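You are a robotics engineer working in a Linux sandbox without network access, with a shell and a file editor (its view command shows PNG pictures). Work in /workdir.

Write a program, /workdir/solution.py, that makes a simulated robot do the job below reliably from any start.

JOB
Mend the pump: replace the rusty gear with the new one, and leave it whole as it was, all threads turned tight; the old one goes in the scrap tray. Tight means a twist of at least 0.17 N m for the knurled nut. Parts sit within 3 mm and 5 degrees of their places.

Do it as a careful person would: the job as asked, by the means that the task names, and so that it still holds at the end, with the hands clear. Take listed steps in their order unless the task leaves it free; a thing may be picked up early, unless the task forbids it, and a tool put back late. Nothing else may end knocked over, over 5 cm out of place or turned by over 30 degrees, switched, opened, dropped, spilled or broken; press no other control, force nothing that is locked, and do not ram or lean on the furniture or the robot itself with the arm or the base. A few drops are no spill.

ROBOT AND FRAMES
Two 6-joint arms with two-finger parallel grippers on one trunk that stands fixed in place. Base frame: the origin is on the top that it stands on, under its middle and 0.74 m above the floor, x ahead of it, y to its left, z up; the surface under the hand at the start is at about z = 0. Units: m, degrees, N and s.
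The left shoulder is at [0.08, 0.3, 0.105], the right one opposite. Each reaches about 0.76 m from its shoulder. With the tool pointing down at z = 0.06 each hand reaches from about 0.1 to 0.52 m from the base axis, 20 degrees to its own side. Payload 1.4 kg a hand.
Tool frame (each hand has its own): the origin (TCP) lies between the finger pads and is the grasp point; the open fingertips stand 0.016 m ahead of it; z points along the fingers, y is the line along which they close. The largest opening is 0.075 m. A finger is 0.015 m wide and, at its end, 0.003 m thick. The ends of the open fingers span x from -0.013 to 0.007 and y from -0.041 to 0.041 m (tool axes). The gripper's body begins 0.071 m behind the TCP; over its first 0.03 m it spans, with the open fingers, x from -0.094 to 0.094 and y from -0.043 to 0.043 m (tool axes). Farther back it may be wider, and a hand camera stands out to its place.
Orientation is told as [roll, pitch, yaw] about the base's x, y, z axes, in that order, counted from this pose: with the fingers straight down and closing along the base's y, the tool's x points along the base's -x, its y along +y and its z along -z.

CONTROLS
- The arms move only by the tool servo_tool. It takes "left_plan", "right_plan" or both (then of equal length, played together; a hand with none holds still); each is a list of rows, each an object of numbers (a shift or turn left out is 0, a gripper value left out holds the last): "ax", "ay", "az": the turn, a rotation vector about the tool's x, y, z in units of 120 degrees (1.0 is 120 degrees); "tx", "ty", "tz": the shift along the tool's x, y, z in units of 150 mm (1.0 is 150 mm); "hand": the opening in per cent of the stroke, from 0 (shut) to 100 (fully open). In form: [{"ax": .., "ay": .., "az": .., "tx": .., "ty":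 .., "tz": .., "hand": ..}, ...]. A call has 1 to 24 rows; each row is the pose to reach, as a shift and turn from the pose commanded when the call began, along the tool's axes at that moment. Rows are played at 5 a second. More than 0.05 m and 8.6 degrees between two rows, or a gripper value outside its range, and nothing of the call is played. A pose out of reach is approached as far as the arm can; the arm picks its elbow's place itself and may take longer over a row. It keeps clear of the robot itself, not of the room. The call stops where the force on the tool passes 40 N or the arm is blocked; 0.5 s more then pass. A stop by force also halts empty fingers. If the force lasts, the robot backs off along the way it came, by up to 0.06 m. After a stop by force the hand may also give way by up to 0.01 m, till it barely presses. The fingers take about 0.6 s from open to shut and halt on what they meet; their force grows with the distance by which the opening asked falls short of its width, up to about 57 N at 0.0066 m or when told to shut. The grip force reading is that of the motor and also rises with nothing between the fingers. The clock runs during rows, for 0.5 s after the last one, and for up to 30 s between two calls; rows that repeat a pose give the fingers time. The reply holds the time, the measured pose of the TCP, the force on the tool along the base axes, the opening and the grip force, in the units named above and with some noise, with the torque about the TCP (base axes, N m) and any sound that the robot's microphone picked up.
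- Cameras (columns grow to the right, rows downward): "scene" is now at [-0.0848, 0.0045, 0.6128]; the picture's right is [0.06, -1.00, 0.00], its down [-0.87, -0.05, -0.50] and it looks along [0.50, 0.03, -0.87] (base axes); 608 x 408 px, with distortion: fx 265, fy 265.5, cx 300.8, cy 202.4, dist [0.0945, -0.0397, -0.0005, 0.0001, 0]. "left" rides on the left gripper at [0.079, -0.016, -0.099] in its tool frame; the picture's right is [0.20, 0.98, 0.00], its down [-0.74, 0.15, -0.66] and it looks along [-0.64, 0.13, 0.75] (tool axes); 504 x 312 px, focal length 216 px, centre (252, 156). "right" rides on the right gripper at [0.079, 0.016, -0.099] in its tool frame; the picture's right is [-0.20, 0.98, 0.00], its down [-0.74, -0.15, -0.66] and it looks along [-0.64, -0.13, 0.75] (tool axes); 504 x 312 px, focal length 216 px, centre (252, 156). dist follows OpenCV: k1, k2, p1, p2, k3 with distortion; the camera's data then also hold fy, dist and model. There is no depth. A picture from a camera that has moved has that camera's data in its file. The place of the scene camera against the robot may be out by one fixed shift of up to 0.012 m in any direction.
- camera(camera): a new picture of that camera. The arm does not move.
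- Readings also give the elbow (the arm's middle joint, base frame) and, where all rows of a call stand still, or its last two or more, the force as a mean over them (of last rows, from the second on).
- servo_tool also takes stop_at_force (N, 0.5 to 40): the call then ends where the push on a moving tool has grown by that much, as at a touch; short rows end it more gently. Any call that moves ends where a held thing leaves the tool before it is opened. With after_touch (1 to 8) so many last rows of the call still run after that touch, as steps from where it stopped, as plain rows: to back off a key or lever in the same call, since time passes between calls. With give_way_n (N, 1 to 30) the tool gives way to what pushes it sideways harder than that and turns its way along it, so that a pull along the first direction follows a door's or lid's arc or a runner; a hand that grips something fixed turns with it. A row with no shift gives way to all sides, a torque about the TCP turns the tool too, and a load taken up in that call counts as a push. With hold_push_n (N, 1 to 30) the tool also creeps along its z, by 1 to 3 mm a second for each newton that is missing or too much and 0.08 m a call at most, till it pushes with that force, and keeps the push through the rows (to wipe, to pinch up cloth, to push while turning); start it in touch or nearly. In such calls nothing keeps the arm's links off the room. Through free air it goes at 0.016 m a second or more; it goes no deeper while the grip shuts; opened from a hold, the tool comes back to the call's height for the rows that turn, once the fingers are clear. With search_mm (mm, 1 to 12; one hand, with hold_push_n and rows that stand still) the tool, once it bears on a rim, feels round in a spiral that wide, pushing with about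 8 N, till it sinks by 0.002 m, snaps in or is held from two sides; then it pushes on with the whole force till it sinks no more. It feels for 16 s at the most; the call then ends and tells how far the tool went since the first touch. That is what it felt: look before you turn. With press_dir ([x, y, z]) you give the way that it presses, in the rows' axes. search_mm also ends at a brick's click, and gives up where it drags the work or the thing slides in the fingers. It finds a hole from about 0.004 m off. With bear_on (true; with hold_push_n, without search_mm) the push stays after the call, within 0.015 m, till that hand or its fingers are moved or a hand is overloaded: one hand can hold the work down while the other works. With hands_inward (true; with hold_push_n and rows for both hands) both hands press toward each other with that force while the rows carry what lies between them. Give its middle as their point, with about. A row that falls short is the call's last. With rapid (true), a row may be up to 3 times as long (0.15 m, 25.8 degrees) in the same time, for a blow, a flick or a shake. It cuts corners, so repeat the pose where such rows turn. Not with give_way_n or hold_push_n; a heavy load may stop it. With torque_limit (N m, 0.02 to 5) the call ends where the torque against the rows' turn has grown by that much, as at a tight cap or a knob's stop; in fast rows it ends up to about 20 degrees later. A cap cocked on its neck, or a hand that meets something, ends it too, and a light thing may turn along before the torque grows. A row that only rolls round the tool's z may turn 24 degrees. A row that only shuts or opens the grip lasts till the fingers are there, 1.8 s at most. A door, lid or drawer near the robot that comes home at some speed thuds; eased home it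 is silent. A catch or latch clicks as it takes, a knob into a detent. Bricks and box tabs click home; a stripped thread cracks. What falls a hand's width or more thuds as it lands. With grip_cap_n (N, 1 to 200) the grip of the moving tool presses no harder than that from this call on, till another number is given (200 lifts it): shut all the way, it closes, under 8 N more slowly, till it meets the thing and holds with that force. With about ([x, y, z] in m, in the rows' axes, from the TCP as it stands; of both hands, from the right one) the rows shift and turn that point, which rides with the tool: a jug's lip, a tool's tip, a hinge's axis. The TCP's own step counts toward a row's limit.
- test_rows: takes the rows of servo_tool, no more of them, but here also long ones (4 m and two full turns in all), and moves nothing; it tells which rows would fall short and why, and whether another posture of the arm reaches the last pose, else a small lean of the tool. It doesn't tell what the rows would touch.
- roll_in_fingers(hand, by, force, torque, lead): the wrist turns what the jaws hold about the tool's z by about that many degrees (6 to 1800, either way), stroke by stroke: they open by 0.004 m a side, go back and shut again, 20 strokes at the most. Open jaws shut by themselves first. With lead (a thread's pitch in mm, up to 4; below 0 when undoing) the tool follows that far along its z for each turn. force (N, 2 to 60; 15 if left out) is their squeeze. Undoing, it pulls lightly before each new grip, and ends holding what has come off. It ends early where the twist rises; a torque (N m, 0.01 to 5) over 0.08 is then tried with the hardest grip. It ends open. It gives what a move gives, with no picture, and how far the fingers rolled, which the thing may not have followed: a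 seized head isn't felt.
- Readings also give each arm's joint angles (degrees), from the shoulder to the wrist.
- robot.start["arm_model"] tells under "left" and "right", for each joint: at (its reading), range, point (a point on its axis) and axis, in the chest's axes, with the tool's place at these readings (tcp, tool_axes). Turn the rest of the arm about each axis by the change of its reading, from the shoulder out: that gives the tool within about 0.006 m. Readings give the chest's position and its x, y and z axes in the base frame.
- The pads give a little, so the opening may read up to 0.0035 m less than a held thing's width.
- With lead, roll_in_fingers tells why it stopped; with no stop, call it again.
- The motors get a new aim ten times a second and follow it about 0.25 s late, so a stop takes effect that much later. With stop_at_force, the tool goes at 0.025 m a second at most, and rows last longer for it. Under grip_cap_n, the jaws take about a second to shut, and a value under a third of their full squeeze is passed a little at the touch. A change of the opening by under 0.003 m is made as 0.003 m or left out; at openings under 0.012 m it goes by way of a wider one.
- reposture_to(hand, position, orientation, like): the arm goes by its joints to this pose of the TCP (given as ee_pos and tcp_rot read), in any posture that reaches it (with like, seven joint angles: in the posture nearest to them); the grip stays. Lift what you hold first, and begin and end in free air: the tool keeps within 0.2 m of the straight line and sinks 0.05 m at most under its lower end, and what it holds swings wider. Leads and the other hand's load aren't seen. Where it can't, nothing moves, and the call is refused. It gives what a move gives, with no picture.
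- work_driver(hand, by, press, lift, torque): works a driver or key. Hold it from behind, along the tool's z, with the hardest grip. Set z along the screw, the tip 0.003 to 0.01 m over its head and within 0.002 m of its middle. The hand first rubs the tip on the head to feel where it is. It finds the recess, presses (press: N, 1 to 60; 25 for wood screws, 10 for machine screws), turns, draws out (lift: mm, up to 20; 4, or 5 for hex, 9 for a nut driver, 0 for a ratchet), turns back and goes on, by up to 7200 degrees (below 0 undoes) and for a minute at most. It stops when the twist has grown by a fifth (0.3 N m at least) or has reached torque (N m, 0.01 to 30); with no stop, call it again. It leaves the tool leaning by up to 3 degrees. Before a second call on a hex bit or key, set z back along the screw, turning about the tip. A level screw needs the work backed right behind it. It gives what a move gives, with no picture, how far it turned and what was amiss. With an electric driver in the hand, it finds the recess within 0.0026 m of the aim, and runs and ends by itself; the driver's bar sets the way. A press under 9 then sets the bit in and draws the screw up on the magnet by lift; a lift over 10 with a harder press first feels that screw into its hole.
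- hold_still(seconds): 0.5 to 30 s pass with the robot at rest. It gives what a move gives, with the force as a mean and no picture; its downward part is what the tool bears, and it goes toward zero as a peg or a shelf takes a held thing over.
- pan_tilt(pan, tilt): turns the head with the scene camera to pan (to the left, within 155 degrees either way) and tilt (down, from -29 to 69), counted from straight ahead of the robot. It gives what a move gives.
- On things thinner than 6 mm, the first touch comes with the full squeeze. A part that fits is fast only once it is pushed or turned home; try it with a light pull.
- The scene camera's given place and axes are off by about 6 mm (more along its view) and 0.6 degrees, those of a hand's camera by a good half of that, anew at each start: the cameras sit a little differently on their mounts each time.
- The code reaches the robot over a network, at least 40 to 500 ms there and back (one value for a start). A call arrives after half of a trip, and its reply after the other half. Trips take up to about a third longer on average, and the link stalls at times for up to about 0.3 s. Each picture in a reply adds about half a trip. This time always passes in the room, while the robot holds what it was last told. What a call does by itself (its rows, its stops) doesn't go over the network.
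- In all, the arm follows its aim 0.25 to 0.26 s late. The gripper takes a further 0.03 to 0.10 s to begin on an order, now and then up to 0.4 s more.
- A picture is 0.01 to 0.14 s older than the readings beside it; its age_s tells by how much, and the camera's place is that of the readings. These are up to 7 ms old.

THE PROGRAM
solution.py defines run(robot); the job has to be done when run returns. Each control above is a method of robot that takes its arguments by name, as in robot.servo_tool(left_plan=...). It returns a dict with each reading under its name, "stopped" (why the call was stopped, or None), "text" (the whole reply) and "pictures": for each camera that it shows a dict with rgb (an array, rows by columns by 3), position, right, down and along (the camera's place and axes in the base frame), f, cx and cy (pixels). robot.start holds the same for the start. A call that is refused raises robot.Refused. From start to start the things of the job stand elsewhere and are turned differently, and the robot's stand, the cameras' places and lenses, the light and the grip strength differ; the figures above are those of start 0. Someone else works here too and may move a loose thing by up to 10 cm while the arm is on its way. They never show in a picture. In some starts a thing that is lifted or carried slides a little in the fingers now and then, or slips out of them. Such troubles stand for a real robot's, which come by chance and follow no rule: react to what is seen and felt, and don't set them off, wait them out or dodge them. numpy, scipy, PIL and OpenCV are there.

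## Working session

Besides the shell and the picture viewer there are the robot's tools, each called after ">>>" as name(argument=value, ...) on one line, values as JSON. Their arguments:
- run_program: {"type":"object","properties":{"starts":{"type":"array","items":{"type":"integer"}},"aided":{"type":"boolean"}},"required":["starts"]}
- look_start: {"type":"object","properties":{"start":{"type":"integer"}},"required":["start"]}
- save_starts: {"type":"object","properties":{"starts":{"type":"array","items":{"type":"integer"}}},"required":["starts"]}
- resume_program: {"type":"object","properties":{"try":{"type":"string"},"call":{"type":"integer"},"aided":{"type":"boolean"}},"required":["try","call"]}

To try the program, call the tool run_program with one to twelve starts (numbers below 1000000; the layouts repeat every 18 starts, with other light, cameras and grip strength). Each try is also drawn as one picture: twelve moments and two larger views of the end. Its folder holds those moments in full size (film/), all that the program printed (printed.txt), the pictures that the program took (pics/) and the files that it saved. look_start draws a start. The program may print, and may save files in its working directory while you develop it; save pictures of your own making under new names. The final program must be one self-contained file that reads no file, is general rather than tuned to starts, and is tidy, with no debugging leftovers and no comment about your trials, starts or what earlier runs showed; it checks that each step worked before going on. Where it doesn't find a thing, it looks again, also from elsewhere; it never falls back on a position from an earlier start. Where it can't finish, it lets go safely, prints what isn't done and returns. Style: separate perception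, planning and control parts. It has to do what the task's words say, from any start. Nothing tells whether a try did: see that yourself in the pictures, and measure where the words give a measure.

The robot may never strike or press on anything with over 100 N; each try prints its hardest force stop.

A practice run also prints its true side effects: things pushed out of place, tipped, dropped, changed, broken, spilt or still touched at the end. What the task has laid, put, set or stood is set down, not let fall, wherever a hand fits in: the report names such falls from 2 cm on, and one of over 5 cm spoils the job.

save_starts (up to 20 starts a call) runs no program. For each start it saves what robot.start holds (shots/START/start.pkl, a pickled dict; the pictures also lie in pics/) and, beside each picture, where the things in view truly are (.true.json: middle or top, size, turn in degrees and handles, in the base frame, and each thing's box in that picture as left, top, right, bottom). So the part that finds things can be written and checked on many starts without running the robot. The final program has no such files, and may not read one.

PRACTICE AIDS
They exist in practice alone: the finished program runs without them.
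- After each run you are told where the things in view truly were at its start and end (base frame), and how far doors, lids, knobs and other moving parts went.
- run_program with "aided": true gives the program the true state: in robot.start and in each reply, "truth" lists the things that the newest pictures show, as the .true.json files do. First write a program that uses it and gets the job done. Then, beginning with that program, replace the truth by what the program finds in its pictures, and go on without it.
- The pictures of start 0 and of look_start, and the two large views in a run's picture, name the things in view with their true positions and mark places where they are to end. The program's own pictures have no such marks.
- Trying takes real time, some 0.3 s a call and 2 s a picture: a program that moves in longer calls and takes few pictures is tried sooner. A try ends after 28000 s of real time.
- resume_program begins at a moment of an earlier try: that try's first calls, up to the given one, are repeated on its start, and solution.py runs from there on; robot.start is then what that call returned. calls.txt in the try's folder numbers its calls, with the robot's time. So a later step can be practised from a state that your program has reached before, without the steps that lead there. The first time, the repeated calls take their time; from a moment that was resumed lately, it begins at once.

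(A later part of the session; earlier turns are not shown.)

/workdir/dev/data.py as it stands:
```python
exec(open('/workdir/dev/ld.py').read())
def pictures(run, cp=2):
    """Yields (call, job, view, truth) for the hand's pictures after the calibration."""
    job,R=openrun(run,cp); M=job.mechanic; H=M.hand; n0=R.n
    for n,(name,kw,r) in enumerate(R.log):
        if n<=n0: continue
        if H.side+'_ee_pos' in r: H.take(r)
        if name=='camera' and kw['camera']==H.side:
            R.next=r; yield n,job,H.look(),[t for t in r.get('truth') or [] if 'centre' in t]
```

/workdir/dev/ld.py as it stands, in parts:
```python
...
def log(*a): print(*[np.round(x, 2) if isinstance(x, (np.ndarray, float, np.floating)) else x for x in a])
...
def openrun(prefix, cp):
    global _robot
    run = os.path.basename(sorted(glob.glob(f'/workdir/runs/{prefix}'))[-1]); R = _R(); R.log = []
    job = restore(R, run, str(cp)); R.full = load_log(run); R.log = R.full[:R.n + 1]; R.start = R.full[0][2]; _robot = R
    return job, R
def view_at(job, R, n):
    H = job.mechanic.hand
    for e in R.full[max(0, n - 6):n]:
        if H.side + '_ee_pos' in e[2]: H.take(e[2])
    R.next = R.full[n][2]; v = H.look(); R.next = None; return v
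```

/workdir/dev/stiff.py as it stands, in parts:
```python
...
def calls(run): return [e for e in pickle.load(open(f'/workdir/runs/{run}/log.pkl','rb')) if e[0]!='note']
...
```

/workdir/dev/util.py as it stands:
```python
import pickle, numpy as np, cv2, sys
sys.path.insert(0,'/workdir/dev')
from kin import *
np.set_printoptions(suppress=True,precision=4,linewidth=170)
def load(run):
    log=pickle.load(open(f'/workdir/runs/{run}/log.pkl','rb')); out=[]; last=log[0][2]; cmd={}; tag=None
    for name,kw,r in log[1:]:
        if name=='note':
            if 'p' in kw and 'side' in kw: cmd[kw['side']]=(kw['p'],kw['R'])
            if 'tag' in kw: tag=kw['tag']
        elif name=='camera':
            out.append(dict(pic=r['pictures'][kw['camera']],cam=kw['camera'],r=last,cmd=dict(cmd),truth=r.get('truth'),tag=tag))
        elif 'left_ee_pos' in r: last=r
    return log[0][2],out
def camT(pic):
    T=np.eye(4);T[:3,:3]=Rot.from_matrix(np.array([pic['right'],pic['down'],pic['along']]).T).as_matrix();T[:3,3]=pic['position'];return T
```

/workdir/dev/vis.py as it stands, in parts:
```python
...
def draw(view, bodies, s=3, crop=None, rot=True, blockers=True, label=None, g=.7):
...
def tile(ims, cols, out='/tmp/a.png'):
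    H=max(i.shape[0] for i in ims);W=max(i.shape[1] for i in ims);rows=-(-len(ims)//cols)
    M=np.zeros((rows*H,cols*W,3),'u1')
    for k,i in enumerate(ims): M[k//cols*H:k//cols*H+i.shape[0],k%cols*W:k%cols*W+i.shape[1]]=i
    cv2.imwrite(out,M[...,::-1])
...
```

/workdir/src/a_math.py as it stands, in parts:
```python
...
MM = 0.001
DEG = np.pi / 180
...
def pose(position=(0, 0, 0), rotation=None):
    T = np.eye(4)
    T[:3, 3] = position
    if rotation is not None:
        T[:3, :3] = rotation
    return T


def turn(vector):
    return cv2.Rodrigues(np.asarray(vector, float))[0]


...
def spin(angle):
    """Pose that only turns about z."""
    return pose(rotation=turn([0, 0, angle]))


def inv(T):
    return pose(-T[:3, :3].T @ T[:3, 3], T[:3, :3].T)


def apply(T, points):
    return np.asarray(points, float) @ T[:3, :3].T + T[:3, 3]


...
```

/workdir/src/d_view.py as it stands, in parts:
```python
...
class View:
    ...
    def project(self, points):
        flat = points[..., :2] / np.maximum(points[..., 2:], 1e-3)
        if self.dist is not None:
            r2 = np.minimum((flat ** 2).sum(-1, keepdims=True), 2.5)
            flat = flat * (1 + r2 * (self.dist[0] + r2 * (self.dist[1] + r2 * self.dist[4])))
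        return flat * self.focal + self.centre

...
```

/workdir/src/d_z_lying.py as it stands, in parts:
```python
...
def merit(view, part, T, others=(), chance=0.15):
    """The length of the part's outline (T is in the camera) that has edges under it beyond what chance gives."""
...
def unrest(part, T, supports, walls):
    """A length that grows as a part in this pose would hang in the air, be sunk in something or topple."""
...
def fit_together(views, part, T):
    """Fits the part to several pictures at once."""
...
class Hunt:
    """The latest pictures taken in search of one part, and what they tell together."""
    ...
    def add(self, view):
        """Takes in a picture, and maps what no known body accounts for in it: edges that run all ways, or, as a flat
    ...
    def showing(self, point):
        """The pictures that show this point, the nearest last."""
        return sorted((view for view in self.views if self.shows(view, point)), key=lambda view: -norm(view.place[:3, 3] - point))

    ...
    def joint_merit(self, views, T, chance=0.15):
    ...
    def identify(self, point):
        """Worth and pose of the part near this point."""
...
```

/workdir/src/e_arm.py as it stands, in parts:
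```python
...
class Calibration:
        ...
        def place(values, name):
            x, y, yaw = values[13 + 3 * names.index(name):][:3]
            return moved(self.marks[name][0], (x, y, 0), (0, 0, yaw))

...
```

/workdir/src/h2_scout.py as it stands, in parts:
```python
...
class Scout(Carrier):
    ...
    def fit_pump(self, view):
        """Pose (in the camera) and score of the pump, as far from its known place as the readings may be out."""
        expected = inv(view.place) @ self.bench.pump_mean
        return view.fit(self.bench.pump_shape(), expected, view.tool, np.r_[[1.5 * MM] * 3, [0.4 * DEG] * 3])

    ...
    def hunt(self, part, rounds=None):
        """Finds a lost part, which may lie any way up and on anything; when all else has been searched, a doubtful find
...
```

>>> run_program(starts=[60,62], aided=true)

```text
start 60: the program ran to its end; ended at 7488 s after 3184 calls; force stops 0; side effects: none; picture: runs/032_start60/film.png
truly, at the start (base frame, m): new gear middle [0.287, -0.022, 0.018], turned -128.0 degrees; brass wear plate middle [0.29, 0.15, 0.049], turned -90.0 degrees; pump cover middle [0.29, 0.15, 0.062], turned -90.0 degrees; knurled nut middle [0.29, 0.2, 0.073], turned -90.0 degrees; knurled nut middle [0.29, 0.1, 0.073], turned -90.0 degrees; drive sprocket middle [0.29, 0.165, 0.079], turned -90.0 degrees; scrap tray top [0.31, -0.16, 0.004], turned -90.0 degrees; ribbed rest middle [0.32, 0.385, 0.009], turned -90.0 degrees; leaflet middle [0.519, 0.154, 0.133], turned -90.0 degrees; scrap tray middle [0.31, -0.16, 0.015], turned -90.0 degrees
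truly, at the end (base frame, m): long drive gear middle [0.29, 0.165, 0.056], turned -90.0 degrees; brass wear plate middle [0.289, 0.15, 0.049], turned -90.0 degrees; pump cover middle [0.29, 0.15, 0.062], turned -90.0 degrees; knurled nut middle [0.29, 0.2, 0.073], turned 137.0 degrees; knurled nut middle [0.29, 0.1, 0.073], turned -108.0 degrees; drive sprocket middle [0.29, 0.165, 0.079], turned -90.0 degrees; rusty gear middle [0.28, -0.143, 0.022], turned -10.0 degrees; scrap tray top [0.31, -0.16, 0.004], turned -90.0 degrees; ribbed rest middle [0.32, 0.385, 0.009], turned -90.0 degrees; leaflet middle [0.519, 0.154, 0.133], turned -90.0 degrees; scrap tray middle [0.31, -0.16, 0.015], turned -90.0 degrees
Trying to screw on the second nut: the second nut slipped from the fingers.
Trying to screw on the second nut: the second nut does not stay put.
Trying to screw on the second nut: the second nut does not stay put.
Trying to screw on the second nut: the second nut does not stay put.
DONE

start 62: the program ran to its end; ended at 1336 s after 564 calls; force stops 0; side effects: none; picture: runs/032_start62/film.png
truly, at the start (base frame, m): new gear middle [0.279, 0.276, 0.018], turned -150.0 degrees; brass wear plate middle [0.34, 0.15, 0.049], turned -90.0 degrees; pump cover middle [0.34, 0.15, 0.062], turned -90.0 degrees; knurled nut middle [0.34, 0.2, 0.073], turned -90.0 degrees; knurled nut middle [0.34, 0.1, 0.073], turned -90.0 degrees; drive sprocket middle [0.34, 0.165, 0.079], turned -90.0 degrees; scrap tray top [0.36, -0.16, 0.004], turned -90.0 degrees; ribbed rest middle [0.37, 0.385, 0.009], turned -90.0 degrees; scrap tray middle [0.36, -0.16, 0.015], turned -90.0 degrees; leaflet middle [0.599, 0.185, 0.133], turned -93.0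 degrees
truly, at the end (base frame, m): long drive gear middle [0.34, 0.165, 0.056], turned -90.0 degrees; new gear middle [0.279, 0.276, 0.018], turned -150.0 degrees; brass wear plate middle [0.34, 0.15, 0.049], turned -90.0 degrees; pump cover middle [0.34, 0.15, 0.062], turned -90.0 degrees; knurled nut middle [0.119, 0.265, 0.012], turned -48.0 degrees; knurled nut middle [0.34, 0.1, 0.073], turned -90.0 degrees; drive sprocket middle [0.229, 0.156, 0.006], turned -90.0 degrees; scrap tray top [0.36, -0.16, 0.004], turned -90.0 degrees; ribbed rest middle [0.37, 0.385, 0.009], turned -90.0 degrees; leaflet middle [0.599, 0.185, 0.133], turned -93.0 degrees; scrap tray middle [0.36, -0.16, 0.015], turned -90.0 degrees
Trying to take off the first nut: the first nut slipped from the fingers.
Trying to take off the first nut: the first nut is not to be found.
Trying to take off the first nut: the first nut is not to be found.
Trying to take off the first nut: the first nut is not to be found.
Trying to take off the first nut: the first nut is not to be found.
GIVE UP take off the first nut
```

```bash
cd /workdir && grep -n "SLIPPED" runs/032_start60/log.txt | cut -c1-200; awk '/SLIPPED/{f=1} f' runs/032_start60/log.txt | grep -v "travelled\|hunt view\|in hand" | head -70 | cut -c1-230
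```

```text
363:346 SLIPPED second nut 0.0 [244.18  60.94  69.45] stopped in row 15 (left hand): the held thing left the tool; the commanded pose is now the measured one STOPPED:stopped in row 15 (left hand): the
346 SLIPPED second nut 0.0 [244.18  60.94  69.45] stopped in row 15 (left hand): the held thing left the tool; the commanded pose is now the measured one STOPPED:stopped in row 15 (left hand): the held thing left the tool; the com
346 TROUBLE 1 screw on the second nut | the second nut slipped from the fingers | screw_on > put_in > travel > check_hold
346 CHECKPOINT t1 call 346
353    lead 0 1.32 [255.99 -82.26  16.81] 86.21
357    CLOSE second nut 1.05 [253.51 -78.8   15.13] 39.06 31.64
357 grip second nut pinch 0 lean 38.09 tool tilt 9.39 heading -74.12 o 40.5
359    spot second nut fallen 0.31 [247.41 -71.06   5.34  31.2   40.39] [-2.6   1.06 -0.51  0.98  0.99 -0.28] T:(290,200,61 y137 t0) (262,-80,-5 y-54 t90)
363    lead 0 0.88 [254.6  -87.92  13.09] 102.81
367    CLOSE second nut 0.83 [259.46 -87.35  21.37] 99.64 -144.85
367    lead 0 0.82 [257.14 -83.87  17.38] 140.48
367    lead 0 0.17 [ 246.09 -217.18   20.49] 46.74
367    lead 0 0.15 [ 307.86 -144.18   15.46] 127.8
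373    lead 1 1.04 [468.49 398.95  15.61] 104.61
373    lead 1 0.46 [254.94 169.88  28.03] 102.0
373    lead 1 0.46 [254.97 169.91  27.88] 102.01
373    lead 1 0.07 [ 296.02 -142.06   44.41] 130.26
379    lead 2 0.17 [ 291.57 -103.13    8.05] 74.89
379    lead 2 0.0 [259.3  -78.68  13.35] 119.2
383    lead 3 0.21 [ 298.04 -144.88    6.97] 56.54
383    lead 3 0.1 [269.51 -93.07   7.48] 81.51
387    lead 4 0.21 [ 298.04 -144.88    6.97] 56.54
387    lead 4 0.17 [283.88 -98.37  18.38] 118.3
391    lead 5 0.22 [ 307.86 -193.62   17.73] 37.4
391    lead 5 0.14 [ 297.5  -144.49    7.65] 57.23
395    lead 6 0.11 [ 313.48 -190.84   16.66] 135.29
395    lead 6 0.08 [ 368.45 -223.66   17.17] 40.49
399    lead 7 0.29 [ 307.15 -195.27   19.35] 46.61
399    lead 7 -0.02 [ 282.74 -100.41   21.37] 106.78
403    lead 8 0.22 [ 305.68 -202.67   12.17] 43.19
403    lead 8 0.13 [ 296.76 -144.59   21.89] 74.29
407    lead 9 0.31 [ 305.32 -202.76   12.89] 43.29
407    lead 9 0.14 [ 380.14 -213.9    15.68] 34.37
411    lead 10 0.16 [ 298.27 -216.71   22.85] 147.09
411    lead 10 0.16 [ 382.33 -210.74   20.02] 132.15
415    lead 11 0.4 [252.88 124.26  22.91] 128.11
415    lead 11 0.06 [ 366.64 -223.87   16.6 ] 42.23
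421    lead 12 0.21 [ 363.33 -205.4    26.61] 32.57
421    lead 12 0.18 [ 365.03 -224.12   15.38] 88.57
425    lead 13 0.3 [ 312.2  -133.67   13.8 ] 73.66
425    lead 13 0.25 [ 367.72 -221.84   18.27] 42.02
429    lead 14 0.3 [ 260.93 -136.89   46.82] 51.18
429    lead 14 0.26 [ 366.95 -221.33   19.13] 41.96
431 STOP left hand out of reach, approached as far as the arm can: row 1 (row 1: the arm would meet the other arm; short by 0.008 m and 1.0 degrees)
435 STOP left hand out of reach, approached as far as the arm can: row 15 (row 15: the arm would meet the other arm; short by 0.011 m and 1.0 degrees)
444    lead 16 0.8 [256.69 187.19  35.77] 39.66
448    CLOSE second nut 0.3 [249.82 165.87  33.25] 111.48 -88.43
448    lead 16 0.52 [162.2  117.9   12.74] 124.7
452    lead 17 0.05 [ 274.24 -177.33   30.83] 43.75
452    lead 17 0.01 [ 302.53 -200.23   10.96] 50.54
454    lead 18 0.13 [ 283.5  -175.68   20.62] 46.47
454    lead 18 0.13 [ 309.56 -185.04   18.98] 114.52
458    lead 19 0.7 [ 231.47 -186.77   28.62] 116.2
462    CLOSE second nut 0.34 [ 230.6  -198.22   30.55] 116.51 -90.54
462    lead 19 0.28 [ 271.52 -169.25   28.28] 40.85
468    lead 20 0.07 [ 299.07 -171.91   10.14] 74.14
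468    lead 20 0.0 [257.68 -85.25  12.  ] 88.16
472    lead 21 2.39 [ 333.84 -542.07   17.85] 164.65
472    lead 21 0.28 [ 389.5  -219.82   15.07] 37.33
477    lead 22 0.5 [ 390.35 -220.25   14.51] 37.41
477    lead 22 0.27 [ 373.59 -209.63   25.6 ] 31.89
483    lead 24 0.27 [251.96 175.64  58.24] 147.27
483    lead 24 0.15 [ 78.07 206.01  10.96] 96.44
487    lead 25 0.24 [ 12.02 215.99  15.51] 112.76
487    lead 25 0.17 [ 78.05 205.97  10.84] 96.45
493    lead 26 0.4 [246.38 173.44  29.69] 125.08
493    lead 26 0.0 [254.79 143.79  23.18] 57.97
497    lead 27 0.28 [313.98 167.14   6.27] 81.86
497    lead 27 0.1 [250.52 147.77  19.92] 116.6
501    lead 29 0.48 [271.88 224.83  34.42] 136.05
501    lead 29 0.15 [301.77 218.86  42.04] 124.59
```

```bash
cd /workdir && awk '/SLIPPED/{f=1} f' runs/032_start62/log.txt | grep -v "travelled\|in hand" | head -70 | cut -c1-200
```

```text
64 SLIPPED first nut 0.0 [281.29 120.63  91.18] stopped in row 7 (left hand): the held thing left the tool; the commanded pose is now the measured one STOPPED:stopped in row 7 (left hand): the held th
64 TROUBLE 1 take off the first nut | the first nut slipped from the fingers | take_off > put_aside > park > travel > check_hold
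64 CHECKPOINT t1 call 64
69    hunt view 0.64 T:(119,265,-8 y-48 t73) (340,100,61 y-90 t0)
71    hunt view 0.66 T:(119,265,-8 y-48 t73) (340,100,61 y-90 t0)
71    lead 0 0.21 [423.83 -83.3   13.59] 138.53
71    lead 0 0.21 [309.95 173.27  51.94] 105.07
71    lead 0 0.12 [316.75 169.28  26.41] 102.07
71    lead 0 -0.11 [311.27 125.91   5.16] 61.31
73    hunt view 0.63 T:(119,265,-8 y-48 t73) (340,100,61 y-90 t0)
75    hunt view 0.67 T:(119,265,-8 y-48 t73) (340,100,61 y-90 t0)
77    hunt view 0.61 T:(119,265,-8 y-48 t73) (340,100,61 y-90 t0)
77    lead 1 2.85 [126.22 258.45  12.88] 72.47
77    lead 1 0.39 [422.74 306.19  17.37] 57.56
77    lead 1 0.18 [307.23 166.85  10.95] 76.82
77    lead 1 0.16 [321.87 128.77  49.88] 111.41
81    hunt view 0.0 T:(119,265,-8 y-48 t73) (340,100,61 y-90 t0)
83    hunt view 0.9 T:(119,265,-8 y-48 t73) (340,100,61 y-90 t0)
83    lead 3 0.23 [ 443.92 -123.33    7.27] 90.92
83    lead 3 0.06 [ 359.14 -169.57    9.62] 46.59
85    hunt view 0.0 T:(119,265,-8 y-48 t73) (340,100,61 y-90 t0)
87    hunt view 0.0 T:(119,265,-8 y-48 t73) (340,100,61 y-90 t0)
87    lead 4 0.13 [ 370.92 -154.86   20.94] 106.1
87    lead 4 0.13 [ 371.11 -154.94   20.71] 106.21
89    hunt view 0.65 T:(119,265,-8 y-48 t73) (340,100,61 y-90 t0)
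91    hunt view 0.67 T:(119,265,-8 y-48 t73) (340,100,61 y-90 t0)
91    lead 5 0.13 [ 371.11 -154.94   20.71] 106.21
91    lead 5 -0.03 [ 375.58 -163.61    8.9 ] 131.2
93    hunt view 0.65 T:(119,265,-8 y-48 t73) (340,100,61 y-90 t0)
95    hunt view 0.68 T:(119,265,-8 y-48 t73) (340,100,61 y-90 t0)
95    lead 6 0.28 [ 445.62 -216.22   17.54] 141.0
95    lead 6 0.24 [ 366.32 -181.72   22.43] 37.92
99    hunt view 0.68 T:(119,265,-8 y-48 t73) (340,100,61 y-90 t0)
101    hunt view 0.68 T:(119,265,-8 y-48 t73) (340,100,61 y-90 t0)
101    lead 7 0.42 [ 363.16 -179.71   23.81] 36.8
101    lead 7 0.21 [310.46 173.61  35.48] 105.84
103    hunt view 0.66 T:(119,265,-8 y-48 t73) (340,100,61 y-90 t0)
105    hunt view 0.67 T:(119,265,-8 y-48 t73) (340,100,61 y-90 t0)
105    lead 8 0.16 [306.34 251.65  12.83] 131.5
105    lead 8 0.04 [515.3  198.35  13.92] 135.63
107    hunt view 0.75 T:(119,265,-8 y-48 t73) (340,100,61 y-90 t0)
109    hunt view 0.69 T:(119,265,-8 y-48 t73) (340,100,61 y-90 t0)
109    lead 9 0.05 [305.82 239.15  10.36] 60.47
109    lead 9 0.05 [323.47 167.76  32.65] 127.5
111    hunt view 0.66 T:(119,265,-8 y-48 t73) (340,100,61 y-90 t0)
113    hunt view 0.67 T:(119,265,-8 y-48 t73) (340,100,61 y-90 t0)
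113    lead 10 0.64 [ 370.83 -148.6    12.75] 108.04
115    hunt view 0.0 T:(119,265,-8 y-48 t73) (340,100,61 y-90 t0)
117    hunt view 0.71 T:(119,265,-8 y-48 t73) (340,100,61 y-90 t0)
117    CLOSE first nut 0.09 [ 370.56 -148.25   13.46] 113.48 -91.41
117    lead 10 0.24 [ 430.8  -232.81    9.27] 132.64
119    hunt view 0.8 T:(119,265,-8 y-48 t73) (340,100,61 y-90 t0)
121    hunt view 0.68 T:(119,265,-8 y-48 t73) (340,100,61 y-90 t0)
121    lead 11 0.77 [302.08 179.09  44.19] 110.19
123    hunt view 0.62 T:(119,265,-8 y-48 t73) (340,100,61 y-90 t0)
125    hunt view 0.69 T:(119,265,-8 y-48 t73) (340,100,61 y-90 t0)
125    CLOSE first nut 0.41 [304.84 162.85  40.74] 113.31 -77.87
125    lead 11 0.24 [ 372.7  -181.73   19.77] 35.61
129    hunt view 0.71 T:(119,265,-8 y-48 t73) (340,100,61 y-90 t0)
131    hunt view 0.7 T:(119,265,-8 y-48 t73) (340,100,61 y-90 t0)
131    lead 12 0.37 [316.08 162.72  45.54] 117.56
131    lead 12 0.23 [309.14 168.49   8.25] 59.79
133    hunt view 0.0 T:(119,265,-8 y-48 t73) (340,100,61 y-90 t0)
135    hunt view 0.71 T:(119,265,-8 y-48 t73) (340,100,61 y-90 t0)
135    lead 13 0.27 [ 333.32 -113.54   18.64] 105.76
135    lead 13 0.25 [309.25 169.98  19.45] 125.55
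137    hunt view 0.68 T:(119,265,-8 y-48 t73) (340,100,61 y-90 t0)
139    hunt view 0.78 T:(119,265,-8 y-48 t73) (340,100,61 y-90 t0)
139    lead 14 0.27 [ 333.32 -113.54   18.64] 105.76
139    lead 14 0.17 [303.25 165.61   9.26] 50.97
```

```bash
cd /workdir && cat dev/s.py; OMP_NUM_THREADS=1 python3 dev/s.py 2 032_start60:355 032_start60:357 032_start60:359 032_start60:367 032_start62:77 032_start62:75; grep "CLOSE\|spot second\|grip second\|TROUBLE" runs/032_start60/log.txt | awk '/CLOSE/{ if ($5>0.6) print; next} {print}' | cut -c1-200 | tail -60
```

```text
import sys,glob,cv2,numpy as np,pickle
items=[a.split(':') for a in sys.argv[2:]]; cols=int(sys.argv[1])
ims=[]
for run,n in items:
    log=[e for e in pickle.load(open(glob.glob(f'/workdir/runs/{run}/log.pkl')[0],'rb')) if e[0]!='note']
    n=int(n); cam=log[n][1].get('camera','scene'); im=log[n][2]['pictures'][cam]['rgb']
    if isinstance(im,bytes): im=cv2.imdecode(np.frombuffer(im,'u1'),-1)
    if cam!='scene': im=im[::-1,::-1]
    im=np.ascontiguousarray(((im/255.)**.7*255).astype('u1'))
    cv2.putText(im,f'{run}:{n}',(4,16),cv2.FONT_HERSHEY_SIMPLEX,.5,(255,255,0),1,cv2.LINE_AA);ims.append(im)
H=max(i.shape[0] for i in ims);W=max(i.shape[1] for i in ims);rows=-(-len(ims)//cols)
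M=np.zeros((rows*H,cols*W,3),'u1')
for k,i in enumerate(ims): M[k//cols*H:k//cols*H+i.shape[0],k%cols*W:k%cols*W+i.shape[1]]=i
cv2.imwrite('/tmp/a.png',M[...,::-1])
692    spot second nut fallen 0.29 [247.22 -70.92  13.73  30.4   68.18] [-1.18 -0.76  0.15 -0.12 -0.03 -1.31] T:(262,-80,-5 y-54 t90)
700    CLOSE second nut 0.91 [256.62 -83.77  16.17] 140.35 99.6
861 grip second nut pinch 0 lean 116.63 tool tilt 41.54 heading -144.33 o 40.5
863    spot second nut fallen 0.21 [259.2  -89.28  22.29 104.34 138.84] [10.16 -4.69 -3.09  0.86 -1.41  2.95] T:(290,200,61 y137 t0) (262,-80,-5 y-54 t90)
871    CLOSE second nut 0.78 [260.12 -87.33  22.82] 113.2 -136.24
1032 grip second nut pinch 0 lean 68.93 tool tilt 46.62 heading -49.48 o 40.5
1034    spot second nut fallen 0.29 [ 266.39  -97.75   33.67 -136.9   115.23] [-0.91 -2.11  6.14 -1.68 -1.15 -0.98] T:(290,200,61 y137 t0) (262,-80,-5 y-54 t90)
1042    CLOSE second nut 0.85 [256.26 -82.88  19.6 ] 110.83 -139.26
1152    CLOSE second nut 0.74 [251.71 -74.54  15.32] 64.53 24.35
1210 TROUBLE 2 screw on the second nut | the second nut does not stay put | screw_on > put_in > fetch > pick_up
1212 grip second nut pinch 0 lean 65.83 tool tilt 45.0 heading -51.09 o 40.5
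1214    spot second nut fallen 0.25 [ 263.13  -94.09   32.67 -140.03  113.03] [-0.15 -2.52  8.82 -1.61 -1.5  -0.52] T:(290,200,61 y137 t0) (262,-80,-5 y-54 t90)
1222    CLOSE second nut 0.77 [256.38 -83.75  16.42] 137.58 90.8
1385 grip second nut pinch 1 lean 114.14 tool tilt 42.51 heading -149.65 o 32.4
1387    spot second nut fallen 0.2 [259.09 -88.75  21.73  94.58 135.76] [10.76 -4.64 -3.52  0.49 -1.8   2.86] T:(290,200,61 y137 t0) (262,-80,-5 y-54 t90)
1395    CLOSE second nut 0.88 [256.75 -83.27  17.08] 139.07 96.68
1552 grip second nut pinch 0 lean 115.49 tool tilt 41.99 heading -146.21 o 40.5
1554    spot second nut fallen 0.22 [259.48 -88.36  22.64 100.33 137.61] [10.53 -4.4  -3.48  0.51 -1.42  2.74] T:(262,-80,-5 y-54 t90)
1562    CLOSE second nut 0.72 [256.55 -82.62  17.31] 140.04 98.41
1719 grip second nut pinch 1 lean 111.04 tool tilt 37.42 heading -155.85 o 32.4
1721    spot second nut fallen 0.25 [249.01 -84.28  28.4   96.85 140.14] [ 0.09 -0.88  1.93 -0.57  0.05 -0.02] T:(262,-80,-5 y-54 t90)
1729    CLOSE second nut 0.98 [266.59 -90.63  11.81] 112.64 -154.29
1890 grip second nut pinch 0 lean 71.36 tool tilt 43.81 heading -59.53 o 40.5
1892    spot second nut fallen 0.26 [ 269.26 -102.41   18.01 -154.73  113.04] [-3.01 -2.33  1.59 -0.56  0.16 -1.07] T:(290,200,61 y137 t0) (262,-80,-5 y-54 t90)
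1900    CLOSE second nut 0.76 [254.87 -79.69  17.32] 69.0 37.64
2052 TROUBLE 3 screw on the second nut | the second nut does not stay put | screw_on > put_in > fetch > pick_up
2054 grip second nut pinch 0 lean 78.1 tool tilt 30.11 heading -65.11 o 40.5
2056    spot second nut fallen 0.33 [250.02 -74.91  16.77  37.09  67.59] [ 1.32 -4.51  3.73 -1.52 -0.27 -0.13] T:(290,200,61 y137 t0) (262,-80,-5 y-54 t90)
2064    CLOSE second nut 0.78 [259.97 -87.12  23.79] 113.78 45.92
2214 grip second nut pinch 0 lean 69.52 tool tilt 46.61 heading -49.31 o 40.5
2216    spot second nut fallen 0.28 [266.45 -97.1   34.1   45.25 115.41] [-0.71 -1.74  5.49 -1.33 -0.96 -0.9 ] T:(290,200,61 y137 t0) (262,-80,-5 y-54 t90)
2224    CLOSE second nut 0.7 [254.21 -79.91  18.94] 63.23 31.06
2373 grip second nut pinch 0 lean 62.42 tool tilt 13.36 heading -70.06 o 40.5
2375    spot second nut fallen 0.33 [250.63 -71.38  13.83  31.73  63.64] [ 1.23 -1.    0.27  0.16  0.59  0.94] T:(290,200,61 y137 t0) (262,-80,-5 y-54 t90)
2383    CLOSE second nut 0.73 [256.81 -83.63  17.41] 139.23 90.4
2548 grip second nut pinch 0 lean 115.63 tool tilt 41.93 heading -147.62 o 40.5
2550    spot second nut fallen 0.22 [259.27 -88.1   22.12  93.47 137.79] [10.25 -3.99 -4.34  0.3  -1.43  2.61] T:(290,200,61 y137 t0) (262,-80,-5 y-54 t90)
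2558    CLOSE second nut 0.68 [262.   -90.46  20.63] 116.22 -156.31
2711 grip second nut pinch 0 lean 71.22 tool tilt 45.0 heading -61.19 o 40.5
2713    spot second nut fallen 0.26 [ 264.32 -102.23   33.8  -156.9   118.18] [-2.84 -2.37  7.89 -1.82 -0.74 -0.94] T:(290,200,61 y137 t0) (262,-80,-5 y-54 t90)
2721    CLOSE second nut 0.74 [256.39 -83.75  16.44] 137.74 91.36
2862 TROUBLE 4 screw on the second nut | the second nut does not stay put | screw_on > put_in > fetch > pick_up
2864 grip second nut pinch 1 lean 114.28 tool tilt 42.46 heading -149.09 o 32.4
2866    spot second nut fallen 0.19 [259.08 -88.74  21.94  94.85 135.76] [10.71 -4.58 -3.35  0.45 -1.95  2.74] T:(290,200,61 y137 t0) (262,-80,-5 y-54 t90)
2874    CLOSE second nut 0.88 [255.67 -85.22  14.82] 90.54 124.46
3012    CLOSE second nut 0.95 [321.05 205.75  17.26] 51.15 96.17
3027 grip second nut pinch 0 lean 39.15 tool tilt 12.0 heading -2.04 o 40.5
3029    spot second nut fallen 0.1 [317.08 210.71  11.47  97.04  49.39] [ 5.33  4.63  1.71  1.28 -1.82  0.23] T:(290,200,61 y137 t0) (262,-80,-5 y-54 t90)
3037    CLOSE second nut 0.9 [331.38 166.53  16.28] 61.42 93.84
3053    CLOSE second nut 1.03 [254.83 -79.83  14.01] 12.79 0.25
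3053 grip second nut pinch 0 lean 12.79 tool tilt 0.0 heading -83.6 o 40.5
3055    spot second nut fallen 0.25 [253.55 -77.85   1.66   0.09  12.57] [-0.98 -0.65 -0.7  -0.23  0.1  -0.14] T:(290,200,61 y137 t0) (262,-80,-5 y-54 t90)
3067    CLOSE second nut 1.28 [256.01 -86.31  13.64] 92.04 118.02
3067 grip second nut pinch 0 lean 47.04 tool tilt 45.0 heading -144.05 o 40.5
3069    spot second nut fallen 0.6 [243.25 -91.45  14.74 117.83  93.02] [-3.1   1.88  0.68 -0.29  1.   -0.56] T:(290,200,61 y137 t0) (262,-80,-5 y-54 t90)
3071    spot second nut fallen 0.63 [243.   -92.78  15.56 118.19  93.59] [-0.25 -1.34  0.82 -0.33  0.47  0.73] T:(290,200,61 y137 t0) (262,-80,-5 y-54 t90)
3088    spot second nut  0.79 [178.08 -31.4    4.16 -79.07   0.08] [ 1.75  0.1   0.34 -0.    0.08 -0.01] T:(290,200,61 y137 t0) (187,-29,0 y151 t0)
3088 grip second nut pinch 0 lean 0.0 tool tilt 0.0 heading -64.05 o 40.5
3090    spot second nut  0.59 [181.4  -33.42   3.49 -79.23   0.05] [ 3.33 -2.02 -0.67  0.01  0.04 -0.17] T:(290,200,61 y137 t0) (187,-29,0 y151 t0)
3092    spot second nut  0.59 [180.8  -33.57   1.79 -78.78   0.05] [-0.6  -0.14 -1.7  -0.01  0.05  0.28] T:(290,200,61 y137 t0) (187,-29,0 y151 t0)
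```

View /tmp/a.png

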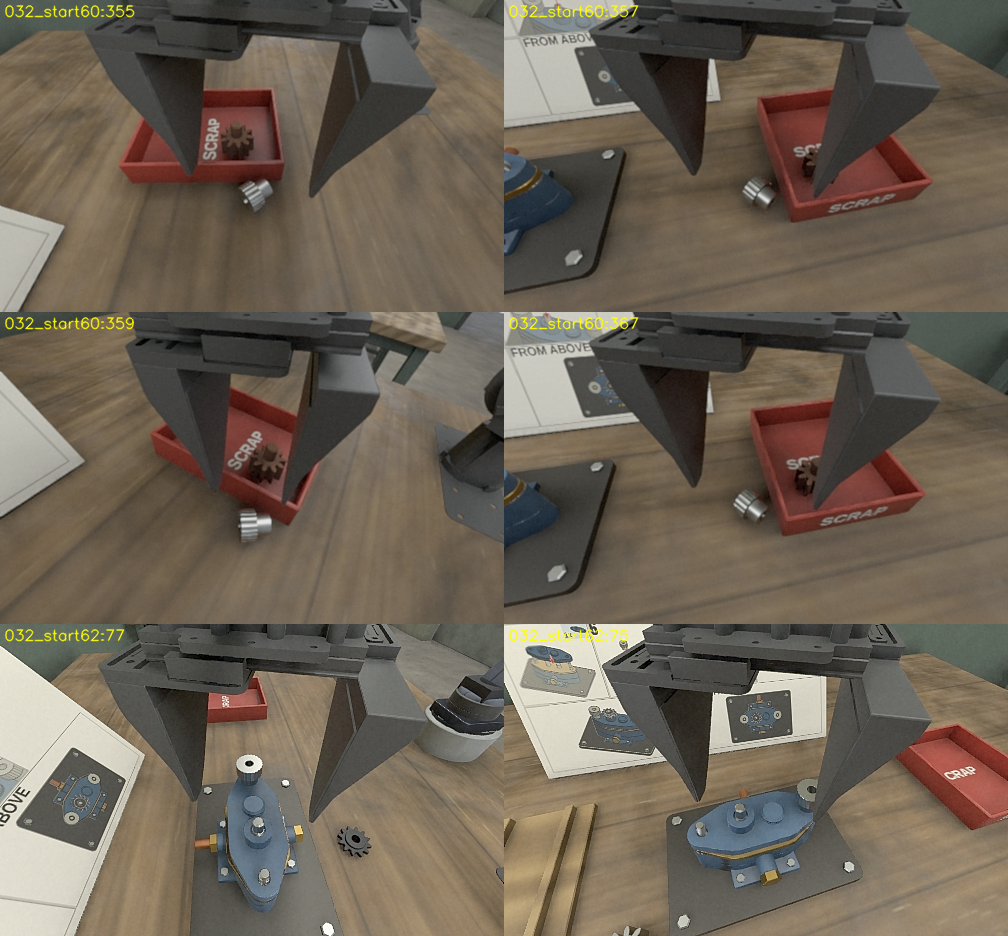

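```bash
cd /workdir && cat dev/t2.py; sed -n '/def draw/,/def read_pose/p' dev/vis.py; grep -n "spot scrap\|survey scrap" runs/032_start60/log.txt | cut -c1-220
```

```text
exec(open('/workdir/dev/ld.py').read())
import time
def fix(job):
    for p in job.bench.parts:
        fresh = [q for q in Bench().parts if q.name == p.name][0]
        for k, v in vars(fresh).items():
            if k not in vars(p): setattr(p, k, v)
def hunt_offline(run, cp, name, calls):
    job, R = openrun(run, cp); fix(job); M = job.mechanic; B = M.bench
    part = [p for p in B.parts if name in p.name][0]; hunt = Hunt(part, B)
    for n in calls:
        view = view_at(job, R, n); T, score = M.fit_pump(view); B.pump.place = view.place @ T if score > 0.42 else B.pump_mean; hunt.add(view)
    R.log = R.full[:n + 1]; t = time.time()
    print(run, name, truth_of(M, part))
    for p in hunt.leads(4):
        w, T = hunt.identify(p); log('   ', p / MM, hunt.oddness(p), '->', w, apply(T, part.middle) / MM, tilt_of(T) / DEG, yaw_of(T) / DEG, time.time() - t)
if __name__ == '__ld__' and len(sys.argv) == 1:
    hunt_offline('030_start20', 't2', 'plate', (220, 222))
    hunt_offline('030_start23', 't3', 'cover', (264, 266))
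    hunt_offline('030_start26', 't3', 'plate', (151, 153))
    hunt_offline('030_start26', 't3', 'plate', (151, 153, 155, 157, 159))
    hunt_offline('030_start21', 't1', 'second', (104, 106, 108, 110))
    hunt_offline('030_start21', 't2', 'plate', (267, 269))
    hunt_offline('030_start22', 't2', 'cover', (132, 134))
    hunt_offline('030_start30', 't4', 'cover', (364, 366))
def draw(view, bodies, s=3, crop=None, rot=True, blockers=True, label=None, g=.7):
    im=cv2.resize(((view.rgb/255.)**g*255).astype('u1'),None,fx=s,fy=s,interpolation=cv2.INTER_CUBIC)
    cols=[(0,255,0),(255,0,255),(255,255,0),(0,255,255),(255,80,80),(255,255,255)]
    for k,(sh,T) in enumerate(bodies):
        idx=view.visible(sh,T,[b for j,b in enumerate(bodies) if j!=k],blockers)
        for u,v in (view.project(apply(T,sh.points[idx]))+.5)*s-.5:
            u,v=int(round(u)),int(round(v)); im[v:v+(2 if s>3 else 1),u:u+2]=cols[k%6]
    if rot: im=im[::-1,::-1]
    if crop is not None:
        x0,y0,x1,y1=[int(c*s) for c in crop]; im=im[y0:y1,x0:x1]
    im=np.ascontiguousarray(im)
    if label: cv2.putText(im,label,(4,14),cv2.FONT_HERSHEY_SIMPLEX,.45,(255,255,0),1,cv2.LINE_AA)
    return im
def tile(ims, cols, out='/tmp/a.png'):
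    H=max(i.shape[0] for i in ims);W=max(i.shape[1] for i in ims);rows=-(-len(ims)//cols)
    M=np.zeros((rows*H,cols*W,3),'u1')
    for k,i in enumerate(ims): M[k//cols*H:k//cols*H+i.shape[0],k%cols*W:k%cols*W+i.shape[1]]=i
    cv2.imwrite(out,M[...,::-1])
def read_pose(r,side):
5:0 survey scrap tray 0.56 [ 308.91 -162.58] -0.91
164:158    spot scrap tray  0.57 [ 304.83 -166.11    3.2    -0.      0.14] [ 2.49 -3.31  3.2  -0.12  0.07  0.9 ] T:(310,-160,0 y-90 t0)
```

```bash
cd /workdir && cat > /tmp/q.py <<'E'
exec(open('/workdir/dev/ld.py').read())
job,R=openrun('032_start60','t1'); M=job.mechanic; B=M.bench; part=B.nuts[1]; hunt=Hunt(part,B)
for n in (351,353,355,357):
    view=view_at(job,R,n); T,score=M.fit_pump(view); B.pump.place=view.place@T if score>.42 else B.pump_mean; hunt.add(view)
print([t for t in R.full[357][2]['truth'] if 'nut' in t['name']])
mid=np.array([256,-83,14])*MM
views=hunt.showing(mid)[-3:]
ims=[]
w,Tb=hunt.identify(mid); log('ident',w,apply(Tb,part.middle)/MM,Tb[:3,2])
cands=[]
for az in range(0,360,15):
    T=fit_together(views,part,pose(mid)@spin(az*DEG)@pose(rotation=turn([np.pi/2,0,0]))@pose(-part.middle))
    cands.append((hunt.joint_merit(views,T),az,T))
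cands.sort(key=lambda c:-c[0])
for m,az,T in cands[:8]: log(m/MM,az,apply(T,part.middle)/MM,T[:3,2],'unrest',unrest(part,T,hunt.supports,hunt.walls)/MM,[merit(v,part,inv(v.place)@T,v.others)/MM for v in views])
for T in (Tb,cands[0][2],cands[2][2]):
  for v in views:
    u,w=v.project(apply(inv(v.place),mid)); u,w=v.width-u,v.height-w
    ims.append(draw(v,[(part.shape,inv(v.place)@T),(B.tray.shape,inv(v.place)@B.tray.place)],6,(max(0,u-32),max(0,w-26),u+32,w+26)))
tile(ims,3)
E
OMP_NUM_THREADS=1 python3 /tmp/q.py
```

```text
[{'name': 'knurled nut', 'centre': [0.29, 0.2, 0.073], 'size': [0.024, 0.024, 0.024], 'yaw': 137.0, 'tilt': 0, 'foot_top_z': [0.061, 0.085]}, {'name': 'knurled nut', 'centre': [0.262, -0.08, 0.012], 'size': [0.024, 0.024, 0.024], 'yaw': -54.0, 'tilt': 90, 'foot_top_z': [-0.005, 0.029]}]
ident 1.07 [253.5  -78.78  15.11] [ 0.29 -0.56  0.78]
34.75 105 [256.28 -85.55  14.01] [ 0.82  0.57 -0.  ] unrest 0.0 [np.float64(30.379461009086377), np.float64(33.32047757365905), np.float64(25.12749818777137)]
32.82 120 [256.28 -85.55  13.99] [ 0.82  0.57 -0.  ] unrest 0.0 [np.float64(30.4977696156818), np.float64(32.07467233946879), np.float64(24.38920613111177)]
29.9 135 [257.46 -84.78  13.99] [0.78 0.61 0.11] unrest 0.0 [np.float64(38.82914849756007), np.float64(14.236522590469564), np.float64(22.127573077974763)]
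28.76 330 [256.7  -81.42  12.76] [-0.76 -0.6  -0.24] unrest 0.0 [np.float64(27.03845912392152), np.float64(14.081649301223019), np.float64(27.448729622938874)]
28.15 315 [256.58 -81.1   12.3 ] [-0.76 -0.6  -0.24] unrest 0.0 [np.float64(37.2343579360521), np.float64(10.851601947212206), np.float64(32.26063458690272)]
28.11 300 [256.58 -81.12  12.35] [-0.76 -0.6  -0.24] unrest 0.0 [np.float64(36.413592161744006), np.float64(9.953263907516217), np.float64(32.0915507658155)]
26.73 345 [258.15 -83.89  14.1 ] [-0.68 -0.72 -0.14] unrest 0.0 [np.float64(20.02886580950263), np.float64(16.217064770192312), np.float64(29.72763494920926)]
19.51 285 [257.38 -82.51  13.69] [-0.81 -0.51 -0.29] unrest 0.0 [np.float64(17.74142134054924), np.float64(16.487253769862775), np.float64(19.813613220038558)]
```

View /tmp/a.png

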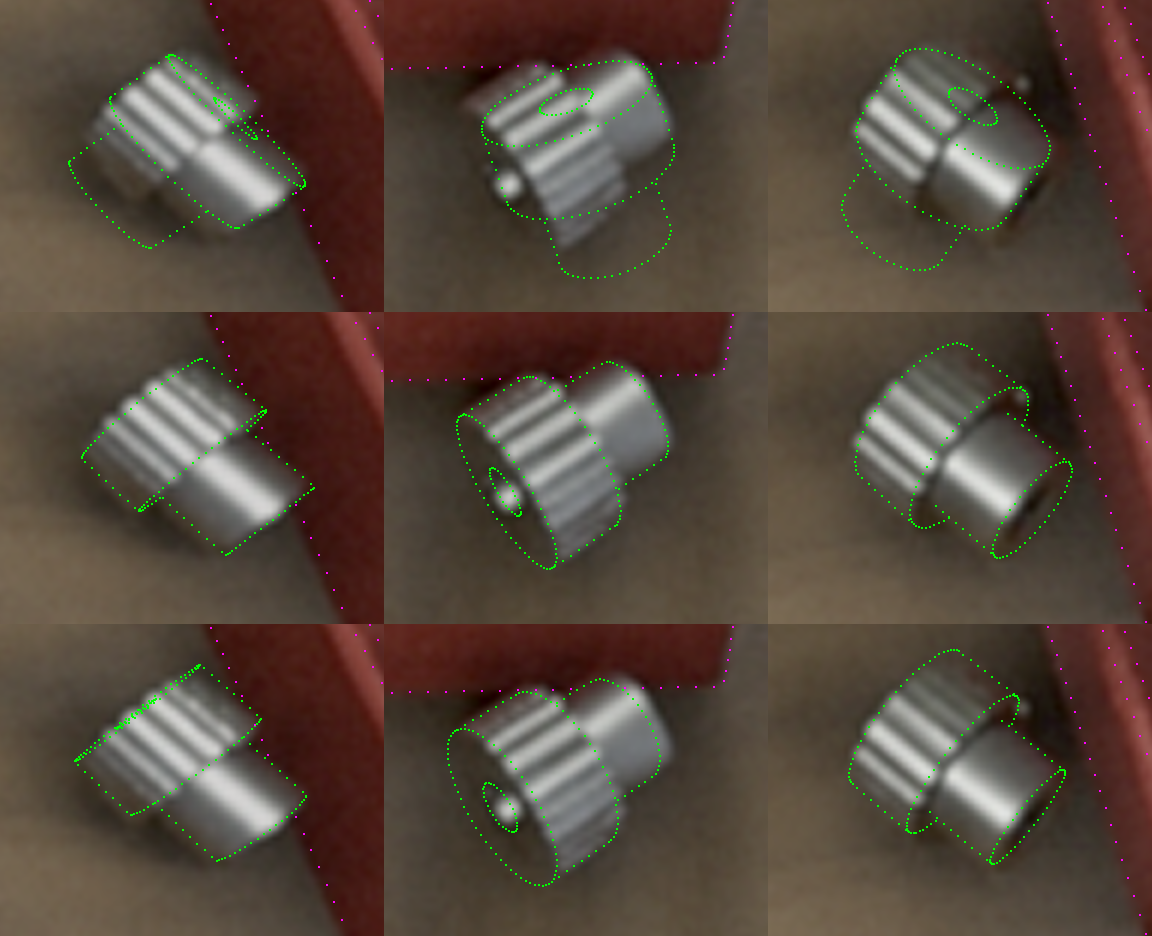

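```bash
cd /workdir && python3 - <<'E'
L=[l.split() for l in open('runs/031_start62/calls.txt')]
s=''
for i,l in enumerate(L):
    if 270<=i<=400: s+=f"{l[0]}:{l[3][:3]}({float(l[1]):.0f}) "
print(s)
import os
print(sorted(int(f.split('_')[0]) for f in os.listdir('runs/031_start62/pics') if f.endswith('png')))
E
cat runs/031_start62/printed.txt; ls runs/031_start62
```

```text
271:ser(515) 272:cam(515) 273:ser(516) 274:cam(516) 275:ser(517) 276:ser(519) 277:ser(520) 278:ser(521) 279:cam(522) 280:ser(528) 281:ser(531) 282:cam(531) 283:ser(533) 284:ser(534) 285:ser(536) 286:ser(536) 287:ser(538) 288:ser(539) 289:tes(539) 290:ser(543) 291:cam(543) 292:ser(546) 293:cam(546) 294:tes(550) 295:ser(553) 296:cam(553) 297:ser(556) 298:cam(556) 299:tes(558) 300:ser(560) 301:cam(561) 302:ser(562) 303:cam(562) 304:ser(563) 305:ser(565) 306:ser(566) 307:ser(567) 308:cam(567) 309:ser(573) 310:ser(576) 311:cam(576) 312:ser(577) 313:ser(579) 314:ser(580) 315:ser(581) 316:ser(582) 317:ser(583) 318:tes(583) 319:ser(588) 320:cam(588) 321:ser(591) 322:cam(591) 323:tes(595) 324:ser(598) 325:cam(598) 326:ser(601) 327:cam(601) 328:tes(602) 329:ser(604) 330:cam(604) 331:ser(606) 332:cam(606) 333:ser(607) 334:ser(608) 335:ser(610) 336:ser(611) 337:cam(611) 338:ser(617) 339:ser(621) 340:cam(621) 341:ser(622) 342:cam(623) 343:ser(624) 344:ser(625) 345:ser(626) 346:ser(627) 347:ser(628) 348:ser(629) 349:cam(630) 350:ser(634) 351:ser(636) 352:ser(640) 353:ser(642) 354:ser(647) 355:ser(650) 356:ser(654) 357:ser(657) 358:ser(662) 359:ser(665) 360:ser(669) 361:ser(672) 362:ser(676) 363:ser(679) 364:ser(684) 365:ser(686) 366:ser(691) 367:ser(694) 368:ser(697) 369:ser(698) 370:ser(699) 371:rep(700) 372:ser(702) 373:cam(702) 374:ser(704) 375:cam(704) 376:ser(705) 377:ser(706) 378:ser(710) 379:ser(711) 380:ser(712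) 381:ser(713) 382:ser(715) 383:ser(716) 384:ser(717) 385:ser(718) 386:ser(719) 387:ser(721) 388:ser(725) 389:ser(726) 390:ser(727) 391:ser(728) 392:ser(730) 393:ser(731) 394:ser(732) 395:ser(733) 396:ser(734) 397:ser(736) 398:ser(740) 399:ser(741) 400:ser(742) 401:ser(744) 
[0, 0, 0, 4, 6, 9, 11, 14, 16, 19, 29, 37, 40, 83, 91, 94, 132, 140, 143, 154, 160, 162, 172, 179, 182, 192, 200, 202, 205, 207, 209, 211, 213, 219, 221, 223, 228, 232, 235, 237, 243, 245, 247, 259, 263, 265, 267, 272, 275, 277, 287, 291, 293, 295, 301, 306, 308, 310, 312, 315, 317, 322, 325, 335, 337, 340, 342, 345, 347, 352, 356, 365, 367, 370, 372, 376, 378, 383, 386, 388, 395, 421, 423, 463, 465, 467, 472, 475, 477, 480, 529, 531, 533, 537, 539, 541, 548, 561]
Trying to screw on the first nut: the first nut slipped from the fingers.
Trying to screw on the first nut: the fingers lost the first nut.
The pump is mended.
calls.txt
film
film.png
pics
printed.txt
solution.py
```

```bash
cd /workdir && head -12 dev/mont.py; python3 dev/mont.py -r -s 1 -c 2 runs/031_start62/pics/{388,395,421,423}_left.png; ls -t /tmp/*.png | head -2
```

```text
import sys, glob, os
from PIL import Image, ImageDraw
def mont(files, out, cols=3, scale=1.0, rot=False, crop=None):
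    ims=[Image.open(f).convert('RGB') for f in files]
    if crop: ims=[i.crop(crop) for i in ims]
    if rot: ims=[i.rotate(180) for i in ims]
    ims=[i.resize((int(i.width*scale),int(i.height*scale)),Image.LANCZOS) for i in ims]
    W=max(i.width for i in ims);H=max(i.height for i in ims)
    rows=(len(ims)+cols-1)//cols
    im=Image.new('RGB',(W*cols,H*rows))
    for k,(i,f) in enumerate(zip(ims,files)):
        ImageDraw.Draw(i).text((3,3),os.path.basename(f),fill=(255,255,0))
/tmp/m.png
/tmp/a.png
```

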